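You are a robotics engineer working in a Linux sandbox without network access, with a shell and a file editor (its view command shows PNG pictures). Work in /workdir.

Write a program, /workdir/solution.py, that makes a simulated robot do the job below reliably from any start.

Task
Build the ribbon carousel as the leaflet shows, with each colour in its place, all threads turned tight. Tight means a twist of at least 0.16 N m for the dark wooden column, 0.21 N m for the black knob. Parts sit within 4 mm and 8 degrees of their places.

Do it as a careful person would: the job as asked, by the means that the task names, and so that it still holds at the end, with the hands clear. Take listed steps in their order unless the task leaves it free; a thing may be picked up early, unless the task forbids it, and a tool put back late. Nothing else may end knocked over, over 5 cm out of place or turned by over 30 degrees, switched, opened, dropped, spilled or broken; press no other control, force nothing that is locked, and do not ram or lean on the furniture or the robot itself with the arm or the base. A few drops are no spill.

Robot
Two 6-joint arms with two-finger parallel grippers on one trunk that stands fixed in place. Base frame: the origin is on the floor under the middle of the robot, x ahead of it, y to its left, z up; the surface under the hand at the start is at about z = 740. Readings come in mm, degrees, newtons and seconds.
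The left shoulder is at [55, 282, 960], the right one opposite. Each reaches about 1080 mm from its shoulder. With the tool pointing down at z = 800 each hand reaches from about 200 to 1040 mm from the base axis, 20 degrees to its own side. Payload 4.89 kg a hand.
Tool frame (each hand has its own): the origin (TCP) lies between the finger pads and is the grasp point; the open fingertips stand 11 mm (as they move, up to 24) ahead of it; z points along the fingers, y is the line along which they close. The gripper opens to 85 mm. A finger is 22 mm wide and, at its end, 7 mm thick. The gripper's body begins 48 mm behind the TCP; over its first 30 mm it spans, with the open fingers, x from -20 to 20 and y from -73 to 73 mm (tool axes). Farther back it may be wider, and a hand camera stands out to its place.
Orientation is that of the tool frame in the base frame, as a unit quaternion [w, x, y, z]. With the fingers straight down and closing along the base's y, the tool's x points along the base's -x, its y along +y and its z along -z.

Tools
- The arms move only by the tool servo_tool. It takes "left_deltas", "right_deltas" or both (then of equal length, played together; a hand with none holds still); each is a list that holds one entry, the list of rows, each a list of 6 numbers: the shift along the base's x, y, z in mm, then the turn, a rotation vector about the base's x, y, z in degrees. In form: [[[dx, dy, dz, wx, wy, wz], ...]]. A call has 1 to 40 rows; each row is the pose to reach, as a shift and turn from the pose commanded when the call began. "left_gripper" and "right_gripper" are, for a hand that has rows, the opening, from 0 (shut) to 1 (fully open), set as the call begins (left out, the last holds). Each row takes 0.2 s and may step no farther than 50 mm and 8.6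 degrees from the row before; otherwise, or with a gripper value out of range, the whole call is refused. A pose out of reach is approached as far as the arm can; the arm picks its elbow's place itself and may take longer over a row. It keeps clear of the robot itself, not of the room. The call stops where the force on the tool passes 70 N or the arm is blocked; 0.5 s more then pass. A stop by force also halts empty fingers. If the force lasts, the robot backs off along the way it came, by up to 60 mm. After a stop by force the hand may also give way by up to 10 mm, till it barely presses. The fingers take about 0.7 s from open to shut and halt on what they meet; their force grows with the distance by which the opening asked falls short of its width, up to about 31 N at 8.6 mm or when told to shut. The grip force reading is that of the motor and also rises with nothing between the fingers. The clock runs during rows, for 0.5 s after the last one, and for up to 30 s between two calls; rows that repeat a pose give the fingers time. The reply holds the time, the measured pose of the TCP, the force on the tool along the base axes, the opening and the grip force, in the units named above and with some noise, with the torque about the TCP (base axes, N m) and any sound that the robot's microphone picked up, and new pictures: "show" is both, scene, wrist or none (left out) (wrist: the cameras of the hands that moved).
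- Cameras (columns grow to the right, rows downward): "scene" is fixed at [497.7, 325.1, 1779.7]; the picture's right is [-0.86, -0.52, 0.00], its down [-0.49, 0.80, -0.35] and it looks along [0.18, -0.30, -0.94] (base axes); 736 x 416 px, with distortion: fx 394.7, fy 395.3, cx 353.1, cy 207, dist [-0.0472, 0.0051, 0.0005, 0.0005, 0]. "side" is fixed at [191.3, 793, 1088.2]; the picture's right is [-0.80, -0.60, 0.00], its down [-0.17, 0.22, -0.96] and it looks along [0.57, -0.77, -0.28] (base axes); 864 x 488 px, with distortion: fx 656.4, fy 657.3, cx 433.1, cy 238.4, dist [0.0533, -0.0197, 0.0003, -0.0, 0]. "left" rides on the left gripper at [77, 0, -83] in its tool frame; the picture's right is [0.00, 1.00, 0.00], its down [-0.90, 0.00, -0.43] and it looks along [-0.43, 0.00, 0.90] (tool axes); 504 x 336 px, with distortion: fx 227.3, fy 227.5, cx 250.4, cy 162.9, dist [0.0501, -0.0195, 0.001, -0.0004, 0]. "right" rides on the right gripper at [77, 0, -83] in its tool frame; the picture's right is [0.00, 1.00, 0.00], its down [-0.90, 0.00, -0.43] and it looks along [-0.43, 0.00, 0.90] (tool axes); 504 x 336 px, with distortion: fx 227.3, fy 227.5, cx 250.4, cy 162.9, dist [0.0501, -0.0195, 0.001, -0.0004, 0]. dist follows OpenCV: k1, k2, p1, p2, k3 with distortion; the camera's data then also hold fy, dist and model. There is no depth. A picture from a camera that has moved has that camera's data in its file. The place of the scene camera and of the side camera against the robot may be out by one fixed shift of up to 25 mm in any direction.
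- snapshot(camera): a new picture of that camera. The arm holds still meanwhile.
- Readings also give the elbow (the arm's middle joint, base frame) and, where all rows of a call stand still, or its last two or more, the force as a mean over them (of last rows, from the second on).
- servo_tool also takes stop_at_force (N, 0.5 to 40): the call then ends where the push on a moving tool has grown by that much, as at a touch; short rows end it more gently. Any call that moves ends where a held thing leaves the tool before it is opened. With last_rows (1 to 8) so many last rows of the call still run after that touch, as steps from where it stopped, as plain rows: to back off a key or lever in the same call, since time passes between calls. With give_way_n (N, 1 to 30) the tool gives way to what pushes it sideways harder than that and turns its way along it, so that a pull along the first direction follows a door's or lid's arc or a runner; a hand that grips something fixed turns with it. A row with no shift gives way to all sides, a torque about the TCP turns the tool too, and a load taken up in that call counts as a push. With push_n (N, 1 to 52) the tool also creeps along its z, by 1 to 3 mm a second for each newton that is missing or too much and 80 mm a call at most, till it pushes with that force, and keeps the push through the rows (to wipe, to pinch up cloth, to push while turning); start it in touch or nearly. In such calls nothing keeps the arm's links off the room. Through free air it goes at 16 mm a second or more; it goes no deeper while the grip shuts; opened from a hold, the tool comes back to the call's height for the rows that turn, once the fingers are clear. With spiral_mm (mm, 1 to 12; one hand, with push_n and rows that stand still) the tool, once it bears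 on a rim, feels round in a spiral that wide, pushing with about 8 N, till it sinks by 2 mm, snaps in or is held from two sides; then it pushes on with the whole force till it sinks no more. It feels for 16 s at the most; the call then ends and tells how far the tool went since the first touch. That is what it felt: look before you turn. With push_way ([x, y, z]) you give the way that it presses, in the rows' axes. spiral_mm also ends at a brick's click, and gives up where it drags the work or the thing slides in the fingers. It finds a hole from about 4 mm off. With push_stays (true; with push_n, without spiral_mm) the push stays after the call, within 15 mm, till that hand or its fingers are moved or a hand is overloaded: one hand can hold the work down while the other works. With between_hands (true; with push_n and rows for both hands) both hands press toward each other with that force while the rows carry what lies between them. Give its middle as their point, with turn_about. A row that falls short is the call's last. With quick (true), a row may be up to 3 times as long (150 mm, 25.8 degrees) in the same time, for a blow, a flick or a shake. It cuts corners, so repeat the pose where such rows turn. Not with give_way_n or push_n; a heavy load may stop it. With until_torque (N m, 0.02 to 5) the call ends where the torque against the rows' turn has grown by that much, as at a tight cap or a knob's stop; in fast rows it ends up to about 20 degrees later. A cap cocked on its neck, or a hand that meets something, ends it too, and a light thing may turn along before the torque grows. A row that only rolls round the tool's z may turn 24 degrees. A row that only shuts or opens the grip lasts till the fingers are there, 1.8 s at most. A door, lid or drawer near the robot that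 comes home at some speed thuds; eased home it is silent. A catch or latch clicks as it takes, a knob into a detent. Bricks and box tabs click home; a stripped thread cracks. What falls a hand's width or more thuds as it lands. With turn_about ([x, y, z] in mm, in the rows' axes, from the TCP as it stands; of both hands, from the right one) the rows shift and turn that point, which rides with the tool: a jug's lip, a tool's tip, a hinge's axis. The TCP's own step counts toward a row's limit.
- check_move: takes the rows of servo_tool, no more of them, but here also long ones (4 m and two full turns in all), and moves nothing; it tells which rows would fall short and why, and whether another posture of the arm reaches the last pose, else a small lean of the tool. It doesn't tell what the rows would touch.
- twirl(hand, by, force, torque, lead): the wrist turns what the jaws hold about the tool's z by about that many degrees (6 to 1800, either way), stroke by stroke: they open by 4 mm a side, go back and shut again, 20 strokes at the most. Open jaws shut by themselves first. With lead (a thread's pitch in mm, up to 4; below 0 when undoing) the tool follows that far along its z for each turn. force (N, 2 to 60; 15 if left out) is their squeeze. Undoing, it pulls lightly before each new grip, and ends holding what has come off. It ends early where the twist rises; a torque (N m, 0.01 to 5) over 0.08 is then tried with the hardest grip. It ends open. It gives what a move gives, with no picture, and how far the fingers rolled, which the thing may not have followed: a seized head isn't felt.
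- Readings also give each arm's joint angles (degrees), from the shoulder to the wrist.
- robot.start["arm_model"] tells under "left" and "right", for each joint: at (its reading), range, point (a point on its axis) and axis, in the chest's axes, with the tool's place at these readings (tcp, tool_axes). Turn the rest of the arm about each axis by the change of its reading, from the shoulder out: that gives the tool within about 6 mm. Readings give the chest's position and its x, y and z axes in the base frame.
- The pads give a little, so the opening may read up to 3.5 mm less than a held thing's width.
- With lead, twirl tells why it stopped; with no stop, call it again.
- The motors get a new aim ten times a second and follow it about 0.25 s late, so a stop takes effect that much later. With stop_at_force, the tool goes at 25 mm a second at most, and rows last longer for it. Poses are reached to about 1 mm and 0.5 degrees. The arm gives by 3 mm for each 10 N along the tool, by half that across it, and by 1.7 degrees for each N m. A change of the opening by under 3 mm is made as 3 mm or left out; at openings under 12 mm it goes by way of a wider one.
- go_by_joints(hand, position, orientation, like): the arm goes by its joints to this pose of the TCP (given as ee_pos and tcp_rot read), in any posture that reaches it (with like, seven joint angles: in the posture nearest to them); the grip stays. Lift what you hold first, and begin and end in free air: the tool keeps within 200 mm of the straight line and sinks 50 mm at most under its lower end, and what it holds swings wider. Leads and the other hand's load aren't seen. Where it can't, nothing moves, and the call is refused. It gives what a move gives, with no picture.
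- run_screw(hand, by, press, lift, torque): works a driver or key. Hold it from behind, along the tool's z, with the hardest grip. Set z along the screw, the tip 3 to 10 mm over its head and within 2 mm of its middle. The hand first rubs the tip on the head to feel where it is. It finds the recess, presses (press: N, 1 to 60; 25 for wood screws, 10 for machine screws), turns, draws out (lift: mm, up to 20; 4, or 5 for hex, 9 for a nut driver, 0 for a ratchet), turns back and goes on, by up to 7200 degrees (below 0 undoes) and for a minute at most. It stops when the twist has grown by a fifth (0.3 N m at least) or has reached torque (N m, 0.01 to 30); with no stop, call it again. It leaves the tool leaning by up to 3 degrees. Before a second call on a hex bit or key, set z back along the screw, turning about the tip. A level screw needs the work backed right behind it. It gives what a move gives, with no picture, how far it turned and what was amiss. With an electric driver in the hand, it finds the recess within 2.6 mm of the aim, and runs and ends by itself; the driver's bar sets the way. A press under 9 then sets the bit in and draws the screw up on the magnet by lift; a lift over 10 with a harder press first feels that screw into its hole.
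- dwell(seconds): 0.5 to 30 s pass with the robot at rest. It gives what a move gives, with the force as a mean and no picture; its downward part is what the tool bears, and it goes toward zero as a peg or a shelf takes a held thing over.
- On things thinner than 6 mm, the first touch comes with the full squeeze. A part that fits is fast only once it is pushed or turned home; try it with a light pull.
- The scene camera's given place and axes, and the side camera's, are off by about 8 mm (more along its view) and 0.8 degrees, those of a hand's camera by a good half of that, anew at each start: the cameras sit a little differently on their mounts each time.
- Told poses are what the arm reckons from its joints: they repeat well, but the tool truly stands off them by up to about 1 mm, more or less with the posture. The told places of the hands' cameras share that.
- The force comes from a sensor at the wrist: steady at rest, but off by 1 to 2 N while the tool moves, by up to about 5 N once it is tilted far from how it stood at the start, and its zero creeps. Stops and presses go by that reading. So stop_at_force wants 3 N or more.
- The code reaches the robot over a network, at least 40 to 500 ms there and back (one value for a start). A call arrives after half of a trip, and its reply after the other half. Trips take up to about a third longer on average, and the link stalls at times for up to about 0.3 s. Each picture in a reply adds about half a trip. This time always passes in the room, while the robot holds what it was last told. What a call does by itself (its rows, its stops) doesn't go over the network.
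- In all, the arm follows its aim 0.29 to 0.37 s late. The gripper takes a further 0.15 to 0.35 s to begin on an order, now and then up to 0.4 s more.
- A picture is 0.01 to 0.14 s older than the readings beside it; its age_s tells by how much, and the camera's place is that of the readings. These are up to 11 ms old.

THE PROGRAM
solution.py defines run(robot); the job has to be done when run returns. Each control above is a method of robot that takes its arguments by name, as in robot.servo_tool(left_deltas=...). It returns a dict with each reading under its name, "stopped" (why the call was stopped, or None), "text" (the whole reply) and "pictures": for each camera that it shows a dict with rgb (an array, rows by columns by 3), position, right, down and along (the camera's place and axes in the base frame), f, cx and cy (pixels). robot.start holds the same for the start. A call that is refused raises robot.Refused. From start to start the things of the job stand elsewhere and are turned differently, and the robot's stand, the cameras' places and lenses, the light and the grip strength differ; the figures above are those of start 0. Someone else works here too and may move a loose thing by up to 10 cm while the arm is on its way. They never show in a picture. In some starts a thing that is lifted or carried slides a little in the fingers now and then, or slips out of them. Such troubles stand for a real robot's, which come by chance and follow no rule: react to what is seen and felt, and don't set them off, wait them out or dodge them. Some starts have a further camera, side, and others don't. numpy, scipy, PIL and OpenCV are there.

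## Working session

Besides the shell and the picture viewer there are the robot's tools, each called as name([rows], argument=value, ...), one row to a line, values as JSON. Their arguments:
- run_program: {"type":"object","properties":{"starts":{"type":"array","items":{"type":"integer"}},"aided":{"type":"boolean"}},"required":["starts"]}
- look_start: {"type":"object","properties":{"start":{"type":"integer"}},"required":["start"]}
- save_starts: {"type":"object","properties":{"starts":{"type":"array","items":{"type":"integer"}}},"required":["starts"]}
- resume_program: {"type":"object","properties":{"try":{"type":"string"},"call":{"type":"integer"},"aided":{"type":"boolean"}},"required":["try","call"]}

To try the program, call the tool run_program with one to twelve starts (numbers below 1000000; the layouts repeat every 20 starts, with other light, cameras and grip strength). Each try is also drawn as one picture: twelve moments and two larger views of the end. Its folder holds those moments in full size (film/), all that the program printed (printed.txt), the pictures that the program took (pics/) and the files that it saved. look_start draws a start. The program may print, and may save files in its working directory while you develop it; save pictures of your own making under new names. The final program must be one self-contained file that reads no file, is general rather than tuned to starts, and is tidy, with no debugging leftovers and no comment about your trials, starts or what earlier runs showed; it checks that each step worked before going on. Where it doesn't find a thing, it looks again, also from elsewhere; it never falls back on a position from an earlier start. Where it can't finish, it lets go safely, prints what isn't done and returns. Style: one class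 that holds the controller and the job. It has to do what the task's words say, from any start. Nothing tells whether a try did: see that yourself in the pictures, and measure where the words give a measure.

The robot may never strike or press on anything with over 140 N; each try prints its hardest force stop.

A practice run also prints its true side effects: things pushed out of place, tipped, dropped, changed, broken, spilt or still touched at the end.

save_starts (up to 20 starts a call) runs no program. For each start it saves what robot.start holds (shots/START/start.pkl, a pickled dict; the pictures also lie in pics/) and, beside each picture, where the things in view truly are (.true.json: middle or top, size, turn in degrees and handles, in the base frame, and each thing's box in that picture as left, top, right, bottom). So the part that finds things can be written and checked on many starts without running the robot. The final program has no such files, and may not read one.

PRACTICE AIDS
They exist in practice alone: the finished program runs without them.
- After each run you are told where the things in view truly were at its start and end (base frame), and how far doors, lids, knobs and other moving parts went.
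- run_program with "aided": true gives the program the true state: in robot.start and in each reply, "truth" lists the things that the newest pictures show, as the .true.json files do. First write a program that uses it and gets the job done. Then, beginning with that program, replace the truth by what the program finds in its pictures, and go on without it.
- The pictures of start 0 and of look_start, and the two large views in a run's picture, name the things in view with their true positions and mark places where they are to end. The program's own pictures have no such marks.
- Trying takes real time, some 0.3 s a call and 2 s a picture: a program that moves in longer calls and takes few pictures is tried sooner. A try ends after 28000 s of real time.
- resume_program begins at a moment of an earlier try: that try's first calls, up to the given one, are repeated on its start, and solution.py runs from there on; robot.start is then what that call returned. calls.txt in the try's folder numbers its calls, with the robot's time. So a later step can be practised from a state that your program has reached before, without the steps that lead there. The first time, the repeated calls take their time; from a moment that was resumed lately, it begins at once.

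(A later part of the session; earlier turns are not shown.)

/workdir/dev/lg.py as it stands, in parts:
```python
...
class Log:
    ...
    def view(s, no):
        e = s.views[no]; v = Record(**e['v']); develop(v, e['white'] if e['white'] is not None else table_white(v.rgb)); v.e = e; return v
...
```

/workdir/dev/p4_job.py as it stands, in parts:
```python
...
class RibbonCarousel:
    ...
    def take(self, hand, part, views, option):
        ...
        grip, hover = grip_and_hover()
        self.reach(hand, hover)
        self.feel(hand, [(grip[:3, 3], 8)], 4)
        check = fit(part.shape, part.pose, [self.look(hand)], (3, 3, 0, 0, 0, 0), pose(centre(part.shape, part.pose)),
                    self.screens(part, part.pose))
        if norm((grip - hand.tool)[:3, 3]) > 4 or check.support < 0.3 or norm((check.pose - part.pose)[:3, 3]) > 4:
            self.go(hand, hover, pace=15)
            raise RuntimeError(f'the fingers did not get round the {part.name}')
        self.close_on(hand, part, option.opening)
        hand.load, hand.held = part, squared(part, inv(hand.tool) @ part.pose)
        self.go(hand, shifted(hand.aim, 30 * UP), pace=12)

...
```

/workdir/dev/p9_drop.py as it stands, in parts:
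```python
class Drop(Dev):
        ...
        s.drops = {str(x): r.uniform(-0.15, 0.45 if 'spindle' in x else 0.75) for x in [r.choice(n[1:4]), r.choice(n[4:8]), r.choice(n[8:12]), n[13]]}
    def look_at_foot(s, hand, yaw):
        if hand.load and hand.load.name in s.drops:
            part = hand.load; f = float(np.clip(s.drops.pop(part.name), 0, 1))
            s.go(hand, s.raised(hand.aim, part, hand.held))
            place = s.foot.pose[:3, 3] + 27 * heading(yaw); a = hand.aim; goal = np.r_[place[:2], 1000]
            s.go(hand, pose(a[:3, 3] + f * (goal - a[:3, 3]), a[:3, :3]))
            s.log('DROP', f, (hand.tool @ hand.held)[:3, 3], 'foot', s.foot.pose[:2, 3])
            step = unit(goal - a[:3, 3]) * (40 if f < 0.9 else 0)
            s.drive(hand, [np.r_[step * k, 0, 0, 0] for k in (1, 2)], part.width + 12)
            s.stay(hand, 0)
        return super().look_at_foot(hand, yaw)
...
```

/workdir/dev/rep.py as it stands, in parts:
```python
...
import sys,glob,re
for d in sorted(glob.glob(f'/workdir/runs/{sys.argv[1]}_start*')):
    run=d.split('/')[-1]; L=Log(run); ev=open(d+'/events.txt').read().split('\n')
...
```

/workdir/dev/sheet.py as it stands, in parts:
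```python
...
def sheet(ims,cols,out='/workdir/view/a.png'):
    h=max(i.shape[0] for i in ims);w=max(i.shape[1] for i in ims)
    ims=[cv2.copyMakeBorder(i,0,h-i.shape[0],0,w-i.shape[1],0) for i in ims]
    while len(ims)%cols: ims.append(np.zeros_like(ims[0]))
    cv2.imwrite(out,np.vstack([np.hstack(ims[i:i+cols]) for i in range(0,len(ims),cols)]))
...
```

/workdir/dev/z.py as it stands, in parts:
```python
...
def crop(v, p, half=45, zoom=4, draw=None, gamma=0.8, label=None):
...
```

run_program(starts=[120,121,122,123,125,126,127,128,129,130,132,136], aided=true)

```text
start 120: the program ran to its end; ended at 1555 s after 772 calls; force stops 0; side effects: none; picture: runs/017_start120/film.png
truly, at the start (base frame, mm): carousel foot middle [711.0, 71.0, 758.0], turned -91.0 degrees; wooden spindle middle [579.0, -282.0, 807.0], turned -100.0 degrees; wooden spindle middle [653.0, -294.0, 807.0], turned -100.0 degrees; wooden spindle middle [727.0, -307.0, 807.0], turned -100.0 degrees; purple ribbon spool middle [637.0, 382.0, 767.0], turned -96.0 degrees; yellow ribbon spool middle [665.0, 467.0, 765.0], turned -40.0 degrees; red ribbon spool middle [705.0, 283.0, 761.0], turned -90.0 degrees; teal ribbon spool middle [529.0, 375.0, 758.0], turned -135.0 degrees; pink ribbon spool middle [780.0, 290.0, 756.0], turned -53.0 degrees; blue ribbon spool middle [742.0, 451.0, 761.0], turned -8.0 degrees; orange ribbon spool middle [810.0, 365.0, 760.0], turned -90.0 degrees; green ribbon spool middle [586.0, 232.0, 755.0], turned -35.0 degrees; three-armed cover middle [806.0, -193.0, 760.0], turned -100.0 degrees; dark wooden column middle [652.0, -213.0, 808.0], turned -100.0 degrees; black knob middle [578.0, -398.0, 752.0], turned 91.0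 degrees; carousel parts board middle [712.0, -213.0, 751.0], turned -100.0 degrees
truly, at the end (base frame, mm): carousel foot middle [711.0, 71.0, 758.0], turned -91.0 degrees; wooden spindle middle [682.0, 26.0, 821.0], turned -87.0 degrees; wooden spindle middle [765.0, 69.0, 821.0], turned -102.0 degrees; wooden spindle middle [686.0, 119.0, 821.0], turned 146.0 degrees; purple ribbon spool middle [765.0, 69.0, 797.0], turned -99.0 degrees; yellow ribbon spool middle [765.0, 70.0, 837.0], turned -46.0 degrees; red ribbon spool middle [685.0, 119.0, 791.0], turned -148.0 degrees; teal ribbon spool middle [686.0, 119.0, 820.0], turned -133.0 degrees; pink ribbon spool middle [686.0, 119.0, 844.0], turned -69.0 degrees; blue ribbon spool middle [682.0, 26.0, 791.0], turned 16.0 degrees; orange ribbon spool middle [683.0, 26.0, 820.0], turned -61.0 degrees; green ribbon spool middle [683.0, 26.0, 844.0], turned -23.0 degrees; three-armed cover middle [725.0, 70.0, 869.0], turned -94.0 degrees; dark wooden column middle [711.0, 71.0, 823.0], turned -101.0 degrees; black knob middle [711.0, 71.0, 886.0], turned 73.0 degrees; closet door middle [577.0, -666.0, 1056.0], slid to 880.0 (shut 0.0, open 880.0)
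truly, parts that move: closet door slides from 0 (shut) to 880 (open) mm: 880 at the start, 880 to 880 on the way, 880 at the end
Trouble: the back spindle left the fingers.
Trouble: the left spindle left the fingers.
Trouble: the blue spool left the fingers.
Trouble: the red spool left the fingers.
Trouble: the teal spool left the fingers.
Trouble: the black knob left the fingers.
The carousel is built.

start 121: the program ran to its end; ended at 2189 s after 1026 calls; force stops 0; side effects: rib knob on the floor; picture: runs/017_start121/film.png
truly, at the start (base frame, mm): carousel foot middle [702.0, -10.0, 758.0], turned -135.0 degrees; wooden spindle middle [592.0, -378.0, 807.0], turned -91.0 degrees; wooden spindle middle [667.0, -379.0, 807.0], turned -91.0 degrees; wooden spindle middle [741.0, -381.0, 807.0], turned -91.0 degrees; purple ribbon spool middle [533.0, 214.0, 766.0], turned 129.0 degrees; yellow ribbon spool middle [658.0, 328.0, 765.0], turned -1.0 degrees; red ribbon spool middle [707.0, 237.0, 761.0], turned -92.0 degrees; teal ribbon spool middle [576.0, 400.0, 760.0], turned -120.0 degrees; pink ribbon spool middle [657.0, 401.0, 756.0], turned -106.0 degrees; blue ribbon spool middle [734.0, 349.0, 761.0], turned 148.0 degrees; orange ribbon spool middle [788.0, 246.0, 760.0], turned -113.0 degrees; green ribbon spool middle [638.0, 240.0, 756.0], turned 163.0 degrees; three-armed cover middle [803.0, -257.0, 760.0], turned -91.0 degrees; dark wooden column middle [653.0, -299.0, 808.0], turned -91.0 degrees; black knob middle [564.0, -194.0, 758.0], turned -178.0 degrees; carousel parts board middle [713.0, -290.0, 751.0], turned -91.0 degrees
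truly, at the end (base frame, mm): carousel foot middle [703.0, -10.0, 758.0], turned -135.0 degrees; wooden spindle middle [650.0, -24.0, 821.0], turned -167.0 degrees; wooden spindle middle [741.0, -48.0, 821.0], turned -89.0 degrees; wooden spindle middle [716.0, 42.0, 821.0], turned -104.0 degrees; purple ribbon spool middle [742.0, -47.0, 797.0], turned 132.0 degrees; yellow ribbon spool middle [741.0, -47.0, 837.0], turned -103.0 degrees; red ribbon spool middle [716.0, 42.0, 791.0], turned -47.0 degrees; teal ribbon spool middle [717.0, 43.0, 820.0], turned -75.0 degrees; pink ribbon spool middle [716.0, 43.0, 844.0], turned -76.0 degrees; blue ribbon spool middle [651.0, -24.0, 791.0], turned 143.0 degrees; orange ribbon spool middle [651.0, -24.0, 820.0], turned -113.0 degrees; green ribbon spool middle [651.0, -24.0, 844.0], turned 164.0 degrees; three-armed cover middle [706.0, 4.0, 869.0], turned -15.0 degrees; dark wooden column middle [703.0, -10.0, 823.0], turned -86.0 degrees; black knob middle [-1737.0, 6.0, 16.0], turned 20.0 degrees; closet door middle [577.0, -716.0, 1056.0], slid to 880.0 (shut 0.0, open 880.0)
truly, parts that move: closet door slides from 0 (shut) to 880 (open) mm: 880 at the start, 880 to 880 on the way, 880 at the end
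Trouble: the right spindle left the fingers.
Trouble: the blue spool has moved.
Trouble: the blue spool left the fingers.
Trouble: the yellow spool left the fingers.
Trouble: the black knob left the fingers.
Trouble: the black knob would not go into its place.
Trouble: the black knob does not sit in its place.
Trouble: the black knob would not go into its place.
Trouble: the fingers did not get round the black knob.
Trouble: the black knob left the fingers.
Trouble: the black knob is nowhere to be seen.
Trouble: the black knob is nowhere to be seen.
Not done: black knob.

start 122: the program ran to its end; ended at 1302 s after 715 calls; force stops 0; side effects: none; picture: runs/017_start122/film.png
truly, at the start (base frame, mm): carousel foot middle [663.0, -1.0, 758.0], turned 87.0 degrees; wooden spindle middle [543.0, -350.0, 807.0], turned -94.0 degrees; wooden spindle middle [617.0, -355.0, 807.0], turned -94.0 degrees; wooden spindle middle [692.0, -360.0, 807.0], turned -94.0 degrees; purple ribbon spool middle [564.0, 313.0, 767.0], turned 28.0 degrees; yellow ribbon spool middle [738.0, 278.0, 765.0], turned 75.0 degrees; red ribbon spool middle [644.0, 297.0, 761.0], turned -28.0 degrees; teal ribbon spool middle [481.0, 412.0, 758.0], turned 117.0 degrees; pink ribbon spool middle [629.0, 462.0, 756.0], turned -80.0 degrees; blue ribbon spool middle [655.0, 365.0, 761.0], turned -90.0 degrees; orange ribbon spool middle [760.0, 365.0, 760.0], turned -90.0 degrees; green ribbon spool middle [539.0, 236.0, 755.0], turned -177.0 degrees; three-armed cover middle [760.0, -240.0, 760.0], turned -94.0 degrees; dark wooden column middle [608.0, -274.0, 808.0], turned -94.0 degrees; black knob middle [655.0, -284.0, 758.0], turned 142.0 degrees; carousel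 parts board middle [669.0, -268.0, 751.0], turned -94.0 degrees
truly, at the end (base frame, mm): carousel foot middle [663.0, -1.0, 758.0], turned 87.0 degrees; wooden spindle middle [687.0, -49.0, 821.0], turned -112.0 degrees; wooden spindle middle [693.0, 44.0, 821.0], turned 151.0 degrees; wooden spindle middle [610.0, 2.0, 821.0], turned -97.0 degrees; purple ribbon spool middle [610.0, 2.0, 797.0], turned 24.0 degrees; yellow ribbon spool middle [610.0, 2.0, 837.0], turned 38.0 degrees; red ribbon spool middle [688.0, -49.0, 791.0], turned -60.0 degrees; teal ribbon spool middle [688.0, -49.0, 820.0], turned 84.0 degrees; pink ribbon spool middle [688.0, -49.0, 844.0], turned -98.0 degrees; blue ribbon spool middle [694.0, 44.0, 791.0], turned -79.0 degrees; orange ribbon spool middle [693.0, 44.0, 820.0], turned -63.0 degrees; green ribbon spool middle [694.0, 45.0, 844.0], turned -165.0 degrees; three-armed cover middle [671.0, 10.0, 869.0], turned -33.0 degrees; dark wooden column middle [663.0, -1.0, 823.0], turned -97.0 degrees; black knob middle [663.0, -1.0, 886.0], turned 65.0 degrees; closet door middle [527.0, -666.0, 1056.0], slid to 880.0 (shut 0.0, open 880.0)
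truly, parts that move: closet door slides from 0 (shut) to 880 (open) mm: 880 at the start, 880 to 880 on the way, 880 at the end
Trouble: the right spindle left the fingers.
Trouble: the blue spool left the fingers.
Trouble: the yellow spool left the fingers.
Trouble: the black knob left the fingers.
The carousel is built.

start 123: the program ran to its end; ended at 1409 s after 768 calls; force stops 0; side effects: none; picture: runs/017_start123/film.png
truly, at the start (base frame, mm): carousel foot middle [602.0, 80.0, 758.0], turned -32.0 degrees; wooden spindle middle [535.0, -355.0, 807.0], turned -90.0 degrees; wooden spindle middle [610.0, -355.0, 807.0], turned -90.0 degrees; wooden spindle middle [685.0, -355.0, 807.0], turned -90.0 degrees; purple ribbon spool middle [550.0, 364.0, 767.0], turned -89.0 degrees; yellow ribbon spool middle [692.0, 431.0, 765.0], turned 88.0 degrees; red ribbon spool middle [754.0, 301.0, 761.0], turned -74.0 degrees; teal ribbon spool middle [548.0, 446.0, 760.0], turned -89.0 degrees; pink ribbon spool middle [625.0, 468.0, 756.0], turned 90.0 degrees; blue ribbon spool middle [671.0, 321.0, 761.0], turned 151.0 degrees; orange ribbon spool middle [763.0, 381.0, 760.0], turned 180.0 degrees; green ribbon spool middle [538.0, 266.0, 756.0], turned 62.0 degrees; three-armed cover middle [744.0, -230.0, 760.0], turned -90.0 degrees; dark wooden column middle [595.0, -275.0, 808.0], turned -90.0 degrees; black knob middle [539.0, -127.0, 755.0], turned -165.0 degrees; carousel parts board middle [655.0, -265.0, 751.0], turned -90.0 degrees
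truly, at the end (base frame, mm): carousel foot middle [601.0, 79.0, 758.0], turned -33.0 degrees; wooden spindle middle [548.0, 84.0, 821.0], turned -148.0 degrees; wooden spindle middle [625.0, 31.0, 821.0], turned -95.0 degrees; wooden spindle middle [632.0, 124.0, 821.0], turned -93.0 degrees; purple ribbon spool middle [631.0, 124.0, 797.0], turned -115.0 degrees; yellow ribbon spool middle [632.0, 124.0, 837.0], turned 99.0 degrees; red ribbon spool middle [547.0, 83.0, 791.0], turned -93.0 degrees; teal ribbon spool middle [548.0, 83.0, 820.0], turned -92.0 degrees; pink ribbon spool middle [548.0, 84.0, 844.0], turned 86.0 degrees; blue ribbon spool middle [626.0, 31.0, 791.0], turned 133.0 degrees; orange ribbon spool middle [625.0, 31.0, 820.0], turned 146.0 degrees; green ribbon spool middle [625.0, 31.0, 844.0], turned 67.0 degrees; three-armed cover middle [607.0, 67.0, 869.0], turned -157.0 degrees; dark wooden column middle [601.0, 79.0, 823.0], turned -88.0 degrees; black knob middle [601.0, 79.0, 886.0], turned -151.0 degrees; closet door middle [527.0, -666.0, 1056.0], slid to 880.0 (shut 0.0, open 880.0)
truly, parts that move: closet door slides from 0 (shut) to 880 (open) mm: 880 at the start, 880 to 880 on the way, 880 at the end
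Trouble: the left spindle left the fingers.
Trouble: the purple spool left the fingers.
Trouble: the green spool left the fingers.
Trouble: the black knob left the fingers.
The carousel is built.

start 125: the program ran to its end; ended at 1160 s after 615 calls; force stops 0; side effects: none; picture: runs/017_start125/film.png
truly, at the start (base frame, mm): carousel foot middle [651.0, 91.0, 758.0], turned -59.0 degrees; wooden spindle middle [539.0, -307.0, 807.0], turned -84.0 degrees; wooden spindle middle [613.0, -299.0, 807.0], turned -84.0 degrees; wooden spindle middle [688.0, -291.0, 807.0], turned -84.0 degrees; purple ribbon spool middle [533.0, 350.0, 767.0], turned 94.0 degrees; yellow ribbon spool middle [766.0, 500.0, 765.0], turned -84.0 degrees; red ribbon spool middle [679.0, 325.0, 761.0], turned -84.0 degrees; teal ribbon spool middle [500.0, 493.0, 760.0], turned -173.0 degrees; pink ribbon spool middle [628.0, 429.0, 756.0], turned -83.0 degrees; blue ribbon spool middle [707.0, 420.0, 761.0], turned 106.0 degrees; orange ribbon spool middle [747.0, 356.0, 760.0], turned 104.0 degrees; green ribbon spool middle [609.0, 322.0, 756.0], turned 142.0 degrees; three-armed cover middle [734.0, -161.0, 760.0], turned -84.0 degrees; dark wooden column middle [590.0, -221.0, 808.0], turned -84.0 degrees; black knob middle [529.0, -226.0, 758.0], turned 147.0 degrees; carousel parts board middle [649.0, -205.0, 751.0], turned -84.0 degrees
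truly, at the end (base frame, mm): carousel foot middle [650.0, 91.0, 758.0], turned -59.0 degrees; wooden spindle middle [604.0, 118.0, 821.0], turned -84.0 degrees; wooden spindle middle [650.0, 37.0, 821.0], turned -139.0 degrees; wooden spindle middle [697.0, 118.0, 821.0], turned -83.0 degrees; purple ribbon spool middle [697.0, 118.0, 797.0], turned 95.0 degrees; yellow ribbon spool middle [698.0, 118.0, 837.0], turned -83.0 degrees; red ribbon spool middle [604.0, 117.0, 791.0], turned -77.0 degrees; teal ribbon spool middle [604.0, 118.0, 820.0], turned -172.0 degrees; pink ribbon spool middle [604.0, 118.0, 844.0], turned -82.0 degrees; blue ribbon spool middle [651.0, 37.0, 791.0], turned 150.0 degrees; orange ribbon spool middle [651.0, 37.0, 820.0], turned 149.0 degrees; green ribbon spool middle [650.0, 38.0, 844.0], turned 91.0 degrees; three-armed cover middle [650.0, 77.0, 869.0], turned 178.0 degrees; dark wooden column middle [650.0, 91.0, 823.0], turned -77.0 degrees; black knob middle [866.0, 45.0, 756.0], turned 59.0 degrees; closet door middle [527.0, -616.0, 1056.0], slid to 880.0 (shut 0.0, open 880.0)
truly, parts that move: closet door slides from 0 (shut) to 880 (open) mm: 880 at the start, 880 to 880 on the way, 880 at the end
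Trouble: the right spindle left the fingers.
Trouble: the red spool left the fingers.
Trouble: the green spool left the fingers.
Trouble: the black knob left the fingers.
Trouble: the black knob is out of reach.
Trouble: the black knob is out of reach.
Trouble: the black knob is out of reach.
Trouble: the black knob is out of reach.
Trouble: the black knob is out of reach.
Trouble: the black knob is out of reach.
Trouble: the black knob is out of reach.
Not done: black knob.

start 126: the program ran to its end; ended at 2346 s after 1118 calls; force stops 0; side effects: none; picture: runs/017_start126/film.png
truly, at the start (base frame, mm): carousel foot middle [791.0, -35.0, 758.0], turned -1.0 degrees; wooden spindle middle [622.0, -423.0, 807.0], turned -101.0 degrees; wooden spindle middle [695.0, -437.0, 807.0], turned -101.0 degrees; wooden spindle middle [769.0, -452.0, 807.0], turned -101.0 degrees; purple ribbon spool middle [926.0, 334.0, 766.0], turned -82.0 degrees; yellow ribbon spool middle [831.0, 325.0, 765.0], turned 14.0 degrees; red ribbon spool middle [711.0, 203.0, 761.0], turned 87.0 degrees; teal ribbon spool middle [683.0, 397.0, 759.0], turned 180.0 degrees; pink ribbon spool middle [755.0, 347.0, 756.0], turned -90.0 degrees; blue ribbon spool middle [755.0, 265.0, 761.0], turned -90.0 degrees; orange ribbon spool middle [840.0, 243.0, 760.0], turned 54.0 degrees; green ribbon spool middle [592.0, 136.0, 755.0], turned 70.0 degrees; three-armed cover middle [851.0, -341.0, 760.0], turned -101.0 degrees; dark wooden column middle [696.0, -356.0, 808.0], turned -101.0 degrees; black knob middle [717.0, -231.0, 758.0], turned 177.0 degrees; carousel parts board middle [757.0, -358.0, 751.0], turned -101.0 degrees
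truly, at the end (base frame, mm): carousel foot middle [791.0, -35.0, 758.0], turned -1.0 degrees; wooden spindle middle [744.0, -62.0, 821.0], turned -105.0 degrees; wooden spindle middle [791.0, 18.0, 821.0], turned -101.0 degrees; wooden spindle middle [837.0, -63.0, 821.0], turned -108.0 degrees; purple ribbon spool middle [791.0, 18.0, 797.0], turned -123.0 degrees; yellow ribbon spool middle [792.0, 18.0, 837.0], turned 59.0 degrees; red ribbon spool middle [744.0, -62.0, 791.0], turned 83.0 degrees; teal ribbon spool middle [744.0, -62.0, 820.0], turned 178.0 degrees; pink ribbon spool middle [744.0, -62.0, 844.0], turned -90.0 degrees; blue ribbon spool middle [837.0, -62.0, 791.0], turned -106.0 degrees; orange ribbon spool middle [837.0, -62.0, 820.0], turned 31.0 degrees; green ribbon spool middle [837.0, -62.0, 844.0], turned 69.0 degrees; three-armed cover middle [803.0, -42.0, 869.0], turned -120.0 degrees; dark wooden column middle [791.0, -35.0, 823.0], turned -102.0 degrees; black knob middle [791.0, -35.0, 898.0], turned 165.0 degrees; carousel parts board middle [757.0, -358.0, 751.0], turned -101.0 degrees
Trouble: the right spindle left the fingers.
Trouble: the red spool left the fingers.
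Trouble: the teal spool has moved.
Trouble: the teal spool left the fingers.
Trouble: the cover left the fingers.
Trouble: the black knob left the fingers.
Trouble: the black knob would not go into its place.
Trouble: the black knob would not go into its place.
Trouble: the black knob turns without coming tight.
Trouble: the black knob turns without coming tight.
Trouble: the black knob turns without coming tight.
Trouble: the black knob turns without coming tight.
Trouble: the black knob turns without coming tight.
Not done: black knob.

start 127: the program ran to its end; ended at 1523 s after 745 calls; force stops 0; side effects: none; picture: runs/017_start127/film.png
truly, at the start (base frame, mm): carousel foot middle [712.0, -48.0, 758.0], turned 22.0 degrees; wooden spindle middle [534.0, -406.0, 807.0], turned -88.0 degrees; wooden spindle middle [609.0, -403.0, 807.0], turned -88.0 degrees; wooden spindle middle [684.0, -400.0, 807.0], turned -88.0 degrees; purple ribbon spool middle [570.0, 307.0, 767.0], turned -21.0 degrees; yellow ribbon spool middle [755.0, 408.0, 765.0], turned -86.0 degrees; red ribbon spool middle [684.0, 244.0, 761.0], turned 154.0 degrees; teal ribbon spool middle [477.0, 380.0, 758.0], turned 75.0 degrees; pink ribbon spool middle [662.0, 414.0, 756.0], turned -132.0 degrees; blue ribbon spool middle [662.0, 337.0, 761.0], turned -91.0 degrees; orange ribbon spool middle [766.0, 268.0, 760.0], turned 11.0 degrees; green ribbon spool middle [586.0, 205.0, 756.0], turned -106.0 degrees; three-armed cover middle [738.0, -273.0, 760.0], turned -88.0 degrees; dark wooden column middle [591.0, -324.0, 808.0], turned -88.0 degrees; black knob middle [464.0, -451.0, 756.0], turned -59.0 degrees; carousel parts board middle [650.0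, -311.0, 751.0], turned -88.0 degrees
truly, at the end (base frame, mm): carousel foot middle [711.0, -48.0, 758.0], turned 22.0 degrees; wooden spindle middle [678.0, -91.0, 821.0], turned 177.0 degrees; wooden spindle middle [765.0, -56.0, 821.0], turned -81.0 degrees; wooden spindle middle [692.0, 2.0, 821.0], turned -66.0 degrees; purple ribbon spool middle [691.0, 2.0, 797.0], turned -42.0 degrees; yellow ribbon spool middle [692.0, 1.0, 837.0], turned -109.0 degrees; red ribbon spool middle [678.0, -91.0, 791.0], turned 177.0 degrees; teal ribbon spool middle [678.0, -91.0, 820.0], turned 86.0 degrees; pink ribbon spool middle [679.0, -91.0, 844.0], turned -126.0 degrees; blue ribbon spool middle [765.0, -56.0, 791.0], turned -115.0 degrees; orange ribbon spool middle [766.0, -56.0, 820.0], turned 28.0 degrees; green ribbon spool middle [765.0, -57.0, 844.0], turned -114.0 degrees; three-armed cover middle [725.0, -50.0, 869.0], turned -98.0 degrees; dark wooden column middle [711.0, -48.0, 823.0], turned -81.0 degrees; black knob middle [711.0, -48.0, 886.0], turned 129.0 degrees; closet door middle [527.0, -716.0, 1056.0], slid to 880.0 (shut 0.0, open 880.0)
truly, parts that move: closet door slides from 0 (shut) to 880 (open) mm: 880 at the start, 880 to 880 on the way, 880 at the end
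Trouble: the left spindle left the fingers.
Trouble: the orange spool left the fingers.
Trouble: the teal spool left the fingers.
Trouble: the black knob left the fingers.
The carousel is built.

start 128: the program ran to its end; ended at 2268 s after 1026 calls; force stops 0; side effects: none; picture: runs/017_start128/film.png
truly, at the start (base frame, mm): carousel foot middle [776.0, 83.0, 758.0], turned -93.0 degrees; wooden spindle middle [639.0, -288.0, 807.0], turned -92.0 degrees; wooden spindle middle [714.0, -290.0, 807.0], turned -92.0 degrees; wooden spindle middle [789.0, -293.0, 807.0], turned -92.0 degrees; purple ribbon spool middle [647.0, 374.0, 767.0], turned 59.0 degrees; yellow ribbon spool middle [840.0, 505.0, 765.0], turned -97.0 degrees; red ribbon spool middle [739.0, 327.0, 761.0], turned -98.0 degrees; teal ribbon spool middle [656.0, 474.0, 760.0], turned -79.0 degrees; pink ribbon spool middle [735.0, 508.0, 756.0], turned -61.0 degrees; blue ribbon spool middle [746.0, 413.0, 761.0], turned -88.0 degrees; orange ribbon spool middle [828.0, 389.0, 760.0], turned -24.0 degrees; green ribbon spool middle [651.0, 278.0, 755.0], turned -122.0 degrees; three-armed cover middle [851.0, -169.0, 760.0], turned -92.0 degrees; dark wooden column middle [701.0, -210.0, 808.0], turned -92.0 degrees; black knob middle [853.0, -302.0, 758.0], turned 26.0 degrees; carousel parts board middle [762.0, -202.0, 751.0], turned -92.0 degrees
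truly, at the end (base frame, mm): carousel foot middle [776.0, 83.0, 758.0], turned -93.0 degrees; wooden spindle middle [752.0, 131.0, 821.0], turned 166.0 degrees; wooden spindle middle [830.0, 80.0, 821.0], turned -95.0 degrees; wooden spindle middle [746.0, 38.0, 821.0], turned -88.0 degrees; purple ribbon spool middle [831.0, 80.0, 797.0], turned 56.0 degrees; yellow ribbon spool middle [831.0, 80.0, 837.0], turned -100.0 degrees; red ribbon spool middle [752.0, 131.0, 791.0], turned -120.0 degrees; teal ribbon spool middle [752.0, 131.0, 820.0], turned -109.0 degrees; pink ribbon spool middle [752.0, 131.0, 844.0], turned -21.0 degrees; blue ribbon spool middle [747.0, 38.0, 791.0], turned -60.0 degrees; orange ribbon spool middle [747.0, 38.0, 820.0], turned 8.0 degrees; green ribbon spool middle [747.0, 38.0, 844.0], turned -110.0 degrees; three-armed cover middle [769.0, 95.0, 869.0], turned 27.0 degrees; dark wooden column middle [776.0, 83.0, 823.0], turned -88.0 degrees; black knob middle [776.0, 83.0, 898.0], turned 176.0 degrees; closet door middle [627.0, -616.0, 1056.0], slid to 880.0 (shut 0.0, open 880.0)
truly, parts that move: closet door slides from 0 (shut) to 880 (open) mm: 880 at the start, 880 to 880 on the way, 880 at the end
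Trouble: the left spindle left the fingers.
Trouble: the orange spool left the fingers.
Trouble: the pink spool left the fingers.
Trouble: the black knob left the fingers.
Trouble: the black knob turns without coming tight.
Trouble: the black knob turns without coming tight.
Trouble: the black knob turns without coming tight.
Trouble: the black knob turns without coming tight.
Trouble: the black knob turns without coming tight.
Trouble: the black knob turns without coming tight.
Trouble: the black knob turns without coming tight.
Not done: black knob.

start 129: the program ran to its end; ended at 2382 s after 1082 calls; force stops 0; side effects: none; picture: runs/017_start129/film.png
truly, at the start (base frame, mm): carousel foot middle [553.0, 93.0, 758.0], turned 16.0 degrees; wooden spindle middle [506.0, -314.0, 807.0], turned -78.0 degrees; wooden spindle middle [579.0, -299.0, 807.0], turned -78.0 degrees; wooden spindle middle [653.0, -283.0, 807.0], turned -78.0 degrees; purple ribbon spool middle [463.0, 492.0, 767.0], turned -105.0 degrees; yellow ribbon spool middle [710.0, 521.0, 765.0], turned -94.0 degrees; red ribbon spool middle [605.0, 333.0, 761.0], turned -90.0 degrees; teal ribbon spool middle [430.0, 416.0, 758.0], turned 164.0 degrees; pink ribbon spool middle [710.0, 326.0, 756.0], turned -3.0 degrees; blue ribbon spool middle [605.0, 415.0, 761.0], turned -90.0 degrees; orange ribbon spool middle [706.0, 452.0, 760.0], turned -176.0 degrees; green ribbon spool middle [461.0, 326.0, 756.0], turned 83.0 degrees; three-armed cover middle [684.0, -149.0, 760.0], turned -78.0 degrees; dark wooden column middle [548.0, -224.0, 808.0], turned -78.0 degrees; black knob middle [475.0, -244.0, 758.0], turned 155.0 degrees; carousel parts board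 middle [605.0, -201.0, 751.0], turned -78.0 degrees
truly, at the end (base frame, mm): carousel foot middle [553.0, 93.0, 758.0], turned 16.0 degrees; wooden spindle middle [516.0, 54.0, 821.0], turned -77.0 degrees; wooden spindle middle [606.0, 80.0, 821.0], turned 162.0 degrees; wooden spindle middle [538.0, 144.0, 821.0], turned -62.0 degrees; purple ribbon spool middle [539.0, 144.0, 797.0], turned -134.0 degrees; yellow ribbon spool middle [538.0, 144.0, 837.0], turned -122.0 degrees; red ribbon spool middle [516.0, 54.0, 791.0], turned -89.0 degrees; teal ribbon spool middle [516.0, 54.0, 820.0], turned -164.0 degrees; pink ribbon spool middle [516.0, 54.0, 844.0], turned -2.0 degrees; blue ribbon spool middle [606.0, 80.0, 791.0], turned -88.0 degrees; orange ribbon spool middle [606.0, 80.0, 820.0], turned 175.0 degrees; green ribbon spool middle [606.0, 80.0, 844.0], turned 84.0 degrees; three-armed cover middle [566.0, 89.0, 869.0], turned -104.0 degrees; dark wooden column middle [553.0, 93.0, 823.0], turned -77.0 degrees; black knob middle [552.0, 92.0, 898.0], turned 8.0 degrees; closet door middle [477.0, -616.0, 1056.0], slid to 880.0 (shut 0.0, open 880.0)
truly, parts that move: closet door slides from 0 (shut) to 880 (open) mm: 880 at the start, 880 to 880 on the way, 880 at the end
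Trouble: the right spindle left the fingers.
Trouble: the orange spool left the fingers.
Trouble: the teal spool left the fingers.
Trouble: the black knob left the fingers.
Trouble: the black knob would not go into its place.
Trouble: the black knob would not go into its place.
Trouble: the black knob has moved.
Trouble: the black knob would not go into its place.
Trouble: the black knob turns without coming tight.
Trouble: the black knob turns without coming tight.
Trouble: the black knob turns without coming tight.
Not done: black knob.

start 130: the program ran to its end; ended at 1375 s after 762 calls; force stops 0; side effects: none; picture: runs/017_start130/film.png
truly, at the start (base frame, mm): carousel foot middle [733.0, -63.0, 758.0], turned 16.0 degrees; wooden spindle middle [535.0, -405.0, 807.0], turned -90.0 degrees; wooden spindle middle [610.0, -405.0, 807.0], turned -90.0 degrees; wooden spindle middle [685.0, -405.0, 807.0], turned -90.0 degrees; purple ribbon spool middle [717.0, 452.0, 765.0], turned -96.0 degrees; yellow ribbon spool middle [761.0, 238.0, 765.0], turned 84.0 degrees; red ribbon spool middle [655.0, 233.0, 761.0], turned -90.0 degrees; teal ribbon spool middle [493.0, 362.0, 760.0], turned 172.0 degrees; pink ribbon spool middle [636.0, 403.0, 756.0], turned -117.0 degrees; blue ribbon spool middle [618.0, 315.0, 761.0], turned -11.0 degrees; orange ribbon spool middle [722.0, 317.0, 760.0], turned 22.0 degrees; green ribbon spool middle [505.0, 193.0, 756.0], turned 123.0 degrees; three-armed cover middle [744.0, -280.0, 760.0], turned -90.0 degrees; dark wooden column middle [595.0, -325.0, 808.0], turned -90.0 degrees; black knob middle [623.0, -247.0, 758.0], turned 97.0 degrees; ribbon spool board middle [655.0,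 315.0, 743.0], turned -90.0 degrees
truly, at the end (base frame, mm): carousel foot middle [732.0, -64.0, 758.0], turned 16.0 degrees; wooden spindle middle [695.0, -103.0, 821.0], turned -85.0 degrees; wooden spindle middle [785.0, -78.0, 821.0], turned -86.0 degrees; wooden spindle middle [718.0, -12.0, 821.0], turned -74.0 degrees; purple ribbon spool middle [718.0, -12.0, 797.0], turned -156.0 degrees; yellow ribbon spool middle [718.0, -12.0, 837.0], turned 54.0 degrees; red ribbon spool middle [695.0, -103.0, 791.0], turned -28.0 degrees; teal ribbon spool middle [695.0, -102.0, 820.0], turned 168.0 degrees; pink ribbon spool middle [695.0, -102.0, 844.0], turned -116.0 degrees; blue ribbon spool middle [785.0, -78.0, 791.0], turned -13.0 degrees; orange ribbon spool middle [785.0, -78.0, 820.0], turned 23.0 degrees; green ribbon spool middle [784.0, -78.0, 844.0], turned 124.0 degrees; three-armed cover middle [745.0, -69.0, 869.0], turned -106.0 degrees; dark wooden column middle [732.0, -64.0, 823.0], turned -89.0 degrees; black knob middle [732.0, -64.0, 886.0], turned -139.0 degrees; closet door middle [527.0, -716.0, 1056.0], slid to 880.0 (shut 0.0, open 880.0)
truly, parts that move: closet door slides from 0 (shut) to 880 (open) mm: 880 at the start, 880 to 880 on the way, 880 at the end
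Trouble: the right spindle left the fingers.
Trouble: the red spool has moved.
Trouble: the red spool left the fingers.
Trouble: the teal spool left the fingers.
Trouble: the black knob left the fingers.
The carousel is built.

start 132: the program ran to its end; ended at 778 s after 397 calls; force stops 0; side effects: none; picture: runs/017_start132/film.png
truly, at the start (base frame, mm): carousel foot middle [615.0, 48.0, 758.0], turned -175.0 degrees; wooden spindle middle [522.0, -299.0, 807.0], turned -91.0 degrees; wooden spindle middle [597.0, -300.0, 807.0], turned -91.0 degrees; wooden spindle middle [672.0, -302.0, 807.0], turned -91.0 degrees; purple ribbon spool middle [584.0, 433.0, 767.0], turned -95.0 degrees; yellow ribbon spool middle [764.0, 510.0, 765.0], turned -123.0 degrees; red ribbon spool middle [607.0, 329.0, 761.0], turned 140.0 degrees; teal ribbon spool middle [544.0, 533.0, 760.0], turned 2.0 degrees; pink ribbon spool middle [652.0, 483.0, 756.0], turned -177.0 degrees; blue ribbon spool middle [655.0, 415.0, 761.0], turned -90.0 degrees; orange ribbon spool middle [730.0, 361.0, 760.0], turned 47.0 degrees; green ribbon spool middle [509.0, 335.0, 756.0], turned -86.0 degrees; three-armed cover middle [733.0, -178.0, 760.0], turned -91.0 degrees; dark wooden column middle [584.0, -220.0, 808.0], turned -91.0 degrees; black knob middle [567.0, -169.0, 758.0], turned 43.0 degrees; ribbon spool board middle [655.0, 415.0, 743.0], turned -90.0 degrees
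truly, at the end (base frame, mm): carousel foot middle [617.0, 45.0, 758.0], turned -176.0 degrees; wooden spindle middle [663.0, 75.0, 821.0], turned -76.0 degrees; wooden spindle middle [568.0, 69.0, 821.0], turned -88.0 degrees; wooden spindle middle [621.0, -8.0, 821.0], turned 150.0 degrees; purple ribbon spool middle [599.0, 104.0, 784.0], turned -123.0 degrees; yellow ribbon spool middle [764.0, 510.0, 765.0], turned -123.0 degrees; red ribbon spool middle [662.0, 75.0, 791.0], turned 139.0 degrees; teal ribbon spool middle [544.0, 533.0, 760.0], turned 2.0 degrees; pink ribbon spool middle [652.0, 483.0, 756.0], turned -177.0 degrees; blue ribbon spool middle [568.0, 68.0, 791.0], turned -41.0 degrees; orange ribbon spool middle [730.0, 361.0, 760.0], turned 47.0 degrees; green ribbon spool middle [509.0, 335.0, 756.0], turned -86.0 degrees; three-armed cover middle [733.0, -178.0, 760.0], turned -91.0 degrees; dark wooden column middle [617.0, 45.0, 823.0], turned -83.0 degrees; black knob middle [567.0, -169.0, 758.0], turned 43.0 degrees; closet door middle [527.0, -616.0, 1056.0], slid to 880.0 (shut 0.0, open 880.0)
truly, parts that move: closet door slides from 0 (shut) to 880 (open) mm: 880 at the start, 880 to 880 on the way, 880 at the end
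Trouble: the back spindle left the fingers.
Trouble: the purple spool left the fingers.
Trouble: something is in the way to the purple spool.
Trouble: something is in the way to the purple spool.
Trouble: something is in the way to the purple spool.
Trouble: something is in the way to the purple spool.
Trouble: something is in the way to the purple spool.
Trouble: something is in the way to the purple spool.
Trouble: something is in the way to the purple spool.
Not done: purple spool, orange spool, teal spool, yellow spool, green spool, pink spool, cover, black knob.

start 136: the program ran to its end; ended at 1260 s after 701 calls; force stops 0; side effects: none; picture: runs/017_start136/film.png
truly, at the start (base frame, mm): carousel foot middle [773.0, -17.0, 758.0], turned -155.0 degrees; wooden spindle middle [664.0, -394.0, 807.0], turned -85.0 degrees; wooden spindle middle [739.0, -387.0, 807.0], turned -85.0 degrees; wooden spindle middle [814.0, -380.0, 807.0], turned -85.0 degrees; purple ribbon spool middle [582.0, 204.0, 766.0], turned -114.0 degrees; yellow ribbon spool middle [827.0, 404.0, 765.0], turned -175.0 degrees; red ribbon spool middle [755.0, 233.0, 761.0], turned -90.0 degrees; teal ribbon spool middle [582.0, 381.0, 759.0], turned 94.0 degrees; pink ribbon spool middle [697.0, 308.0, 756.0], turned -83.0 degrees; blue ribbon spool middle [823.0, 309.0, 761.0], turned 86.0 degrees; orange ribbon spool middle [848.0, 229.0, 760.0], turned 36.0 degrees; green ribbon spool middle [682.0, 183.0, 755.0], turned 14.0 degrees; three-armed cover middle [861.0, -251.0, 760.0], turned -85.0 degrees; dark wooden column middle [717.0, -309.0, 808.0], turned -85.0 degrees; black knob middle [757.0, -181.0, 758.0], turned -131.0 degrees; ribbon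 spool board middle [755.0, 315.0, 743.0], turned -90.0 degrees
truly, at the end (base frame, mm): carousel foot middle [773.0, -17.0, 758.0], turned -155.0 degrees; wooden spindle middle [795.0, -66.0, 821.0], turned -102.0 degrees; wooden spindle middle [804.0, 27.0, 821.0], turned -31.0 degrees; wooden spindle middle [719.0, -12.0, 821.0], turned -90.0 degrees; purple ribbon spool middle [795.0, -67.0, 797.0], turned -164.0 degrees; yellow ribbon spool middle [796.0, -67.0, 837.0], turned 2.0 degrees; red ribbon spool middle [804.0, 27.0, 791.0], turned -93.0 degrees; teal ribbon spool middle [805.0, 27.0, 820.0], turned 118.0 degrees; pink ribbon spool middle [804.0, 27.0, 844.0], turned -73.0 degrees; blue ribbon spool middle [719.0, -12.0, 791.0], turned 80.0 degrees; orange ribbon spool middle [720.0, -12.0, 820.0], turned 33.0 degrees; green ribbon spool middle [720.0, -12.0, 844.0], turned 9.0 degrees; three-armed cover middle [760.0, -15.0, 869.0], turned 84.0 degrees; dark wooden column middle [773.0, -17.0, 823.0], turned -79.0 degrees; black knob middle [977.0, -106.0, 756.0], turned -43.0 degrees; closet door middle [627.0, -716.0, 1056.0], slid to 880.0 (shut 0.0, open 880.0)
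truly, parts that move: closet door slides from 0 (shut) to 880 (open) mm: 880 at the start, 880 to 880 on the way, 880 at the end
Trouble: the left spindle left the fingers.
Trouble: the red spool left the fingers.
Trouble: the orange spool has moved.
Trouble: the yellow spool left the fingers.
Trouble: the yellow spool left the fingers.
Trouble: the cover left the fingers.
Trouble: the black knob left the fingers.
Trouble: the black knob is out of reach.
Trouble: the black knob is out of reach.
Trouble: the black knob is out of reach.
Trouble: the black knob is out of reach.
Trouble: the black knob is out of reach.
Trouble: the black knob is out of reach.
Trouble: the black knob is out of reach.
Not done: black knob.
```

```bash
cd /workdir/dev; cat > slips.py <<'E'
from lg import *
import glob, sys
for d in sorted(glob.glob(f'/workdir/runs/{sys.argv[1]}_start*')):
    L = Log(d.split('/')[-1])
    for i, c in enumerate(L.calls):
        if 'left the tool' in (c[2].get('stopped') or '') and 'look_at_foot' not in c[1][1:2]:
            h = 'left' if 'left_deltas' in c[2]['opts'] or 'left hand' in c[2]['stopped'] else 'right'
            j = max(k for k in range(i) if 'close_on' in L.calls[k][1])
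            print(d[-3:], c[0], 'c', i, 'dt %.1f' % (c[2]['time_s'] - L.calls[j][2]['time_s']), 'moved', np.subtract(c[2][h + '_ee_pos'], L.calls[j][2][h + '_ee_pos']).round(), c[1][1:5])
E
python slips.py 017; python - <<'E'
from lg import *
ims = []
for s in (121, 126, 128, 129, 122, 123):
    L = Log(f'017_start{s}'); c0 = [int(l.split()[1][1:]) for l in open(f'/workdir/runs/017_start{s}/events.txt') if 'knob: DROP' in l][0]
    nos = [i for i, e in enumerate(L.views) if e['call'] > c0 and e['v']['fr'] == 'take'][:1]
    for no in (nos[0] - 2, nos[0] - 1, nos[0]):
        v = L.view(no); t = [t for t in v.e['truth'] if 'knob' in t['name']][0]
        ims.append(crop(v, t['centre'], 24, 4, label=f"{s} {no} t{t['tilt']}", gamma=0.55))
sheet(ims, 6)
E
```

```text
120 back spindle c 165 dt 1.7 moved [-0.  0. 30.] ['go', 'take', 'fetch', 'mount']
120 red spool c 352 dt 4.1 moved [  2. -12. 159.] ['go', 'travel', 'look_from', 'look_down']
126 cover c 513 dt 2.7 moved [ -1.   0. 152.] ['go', 'travel', 'look_from', 'look_down']
136 yellow spool c 467 dt 4.8 moved [ -18. -261.  193.] ['go', 'travel', 'look_from', 'look_down']
136 cover c 569 dt 2.7 moved [  0.  -0. 153.] ['go', 'travel', 'look_from', 'look_down']
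```

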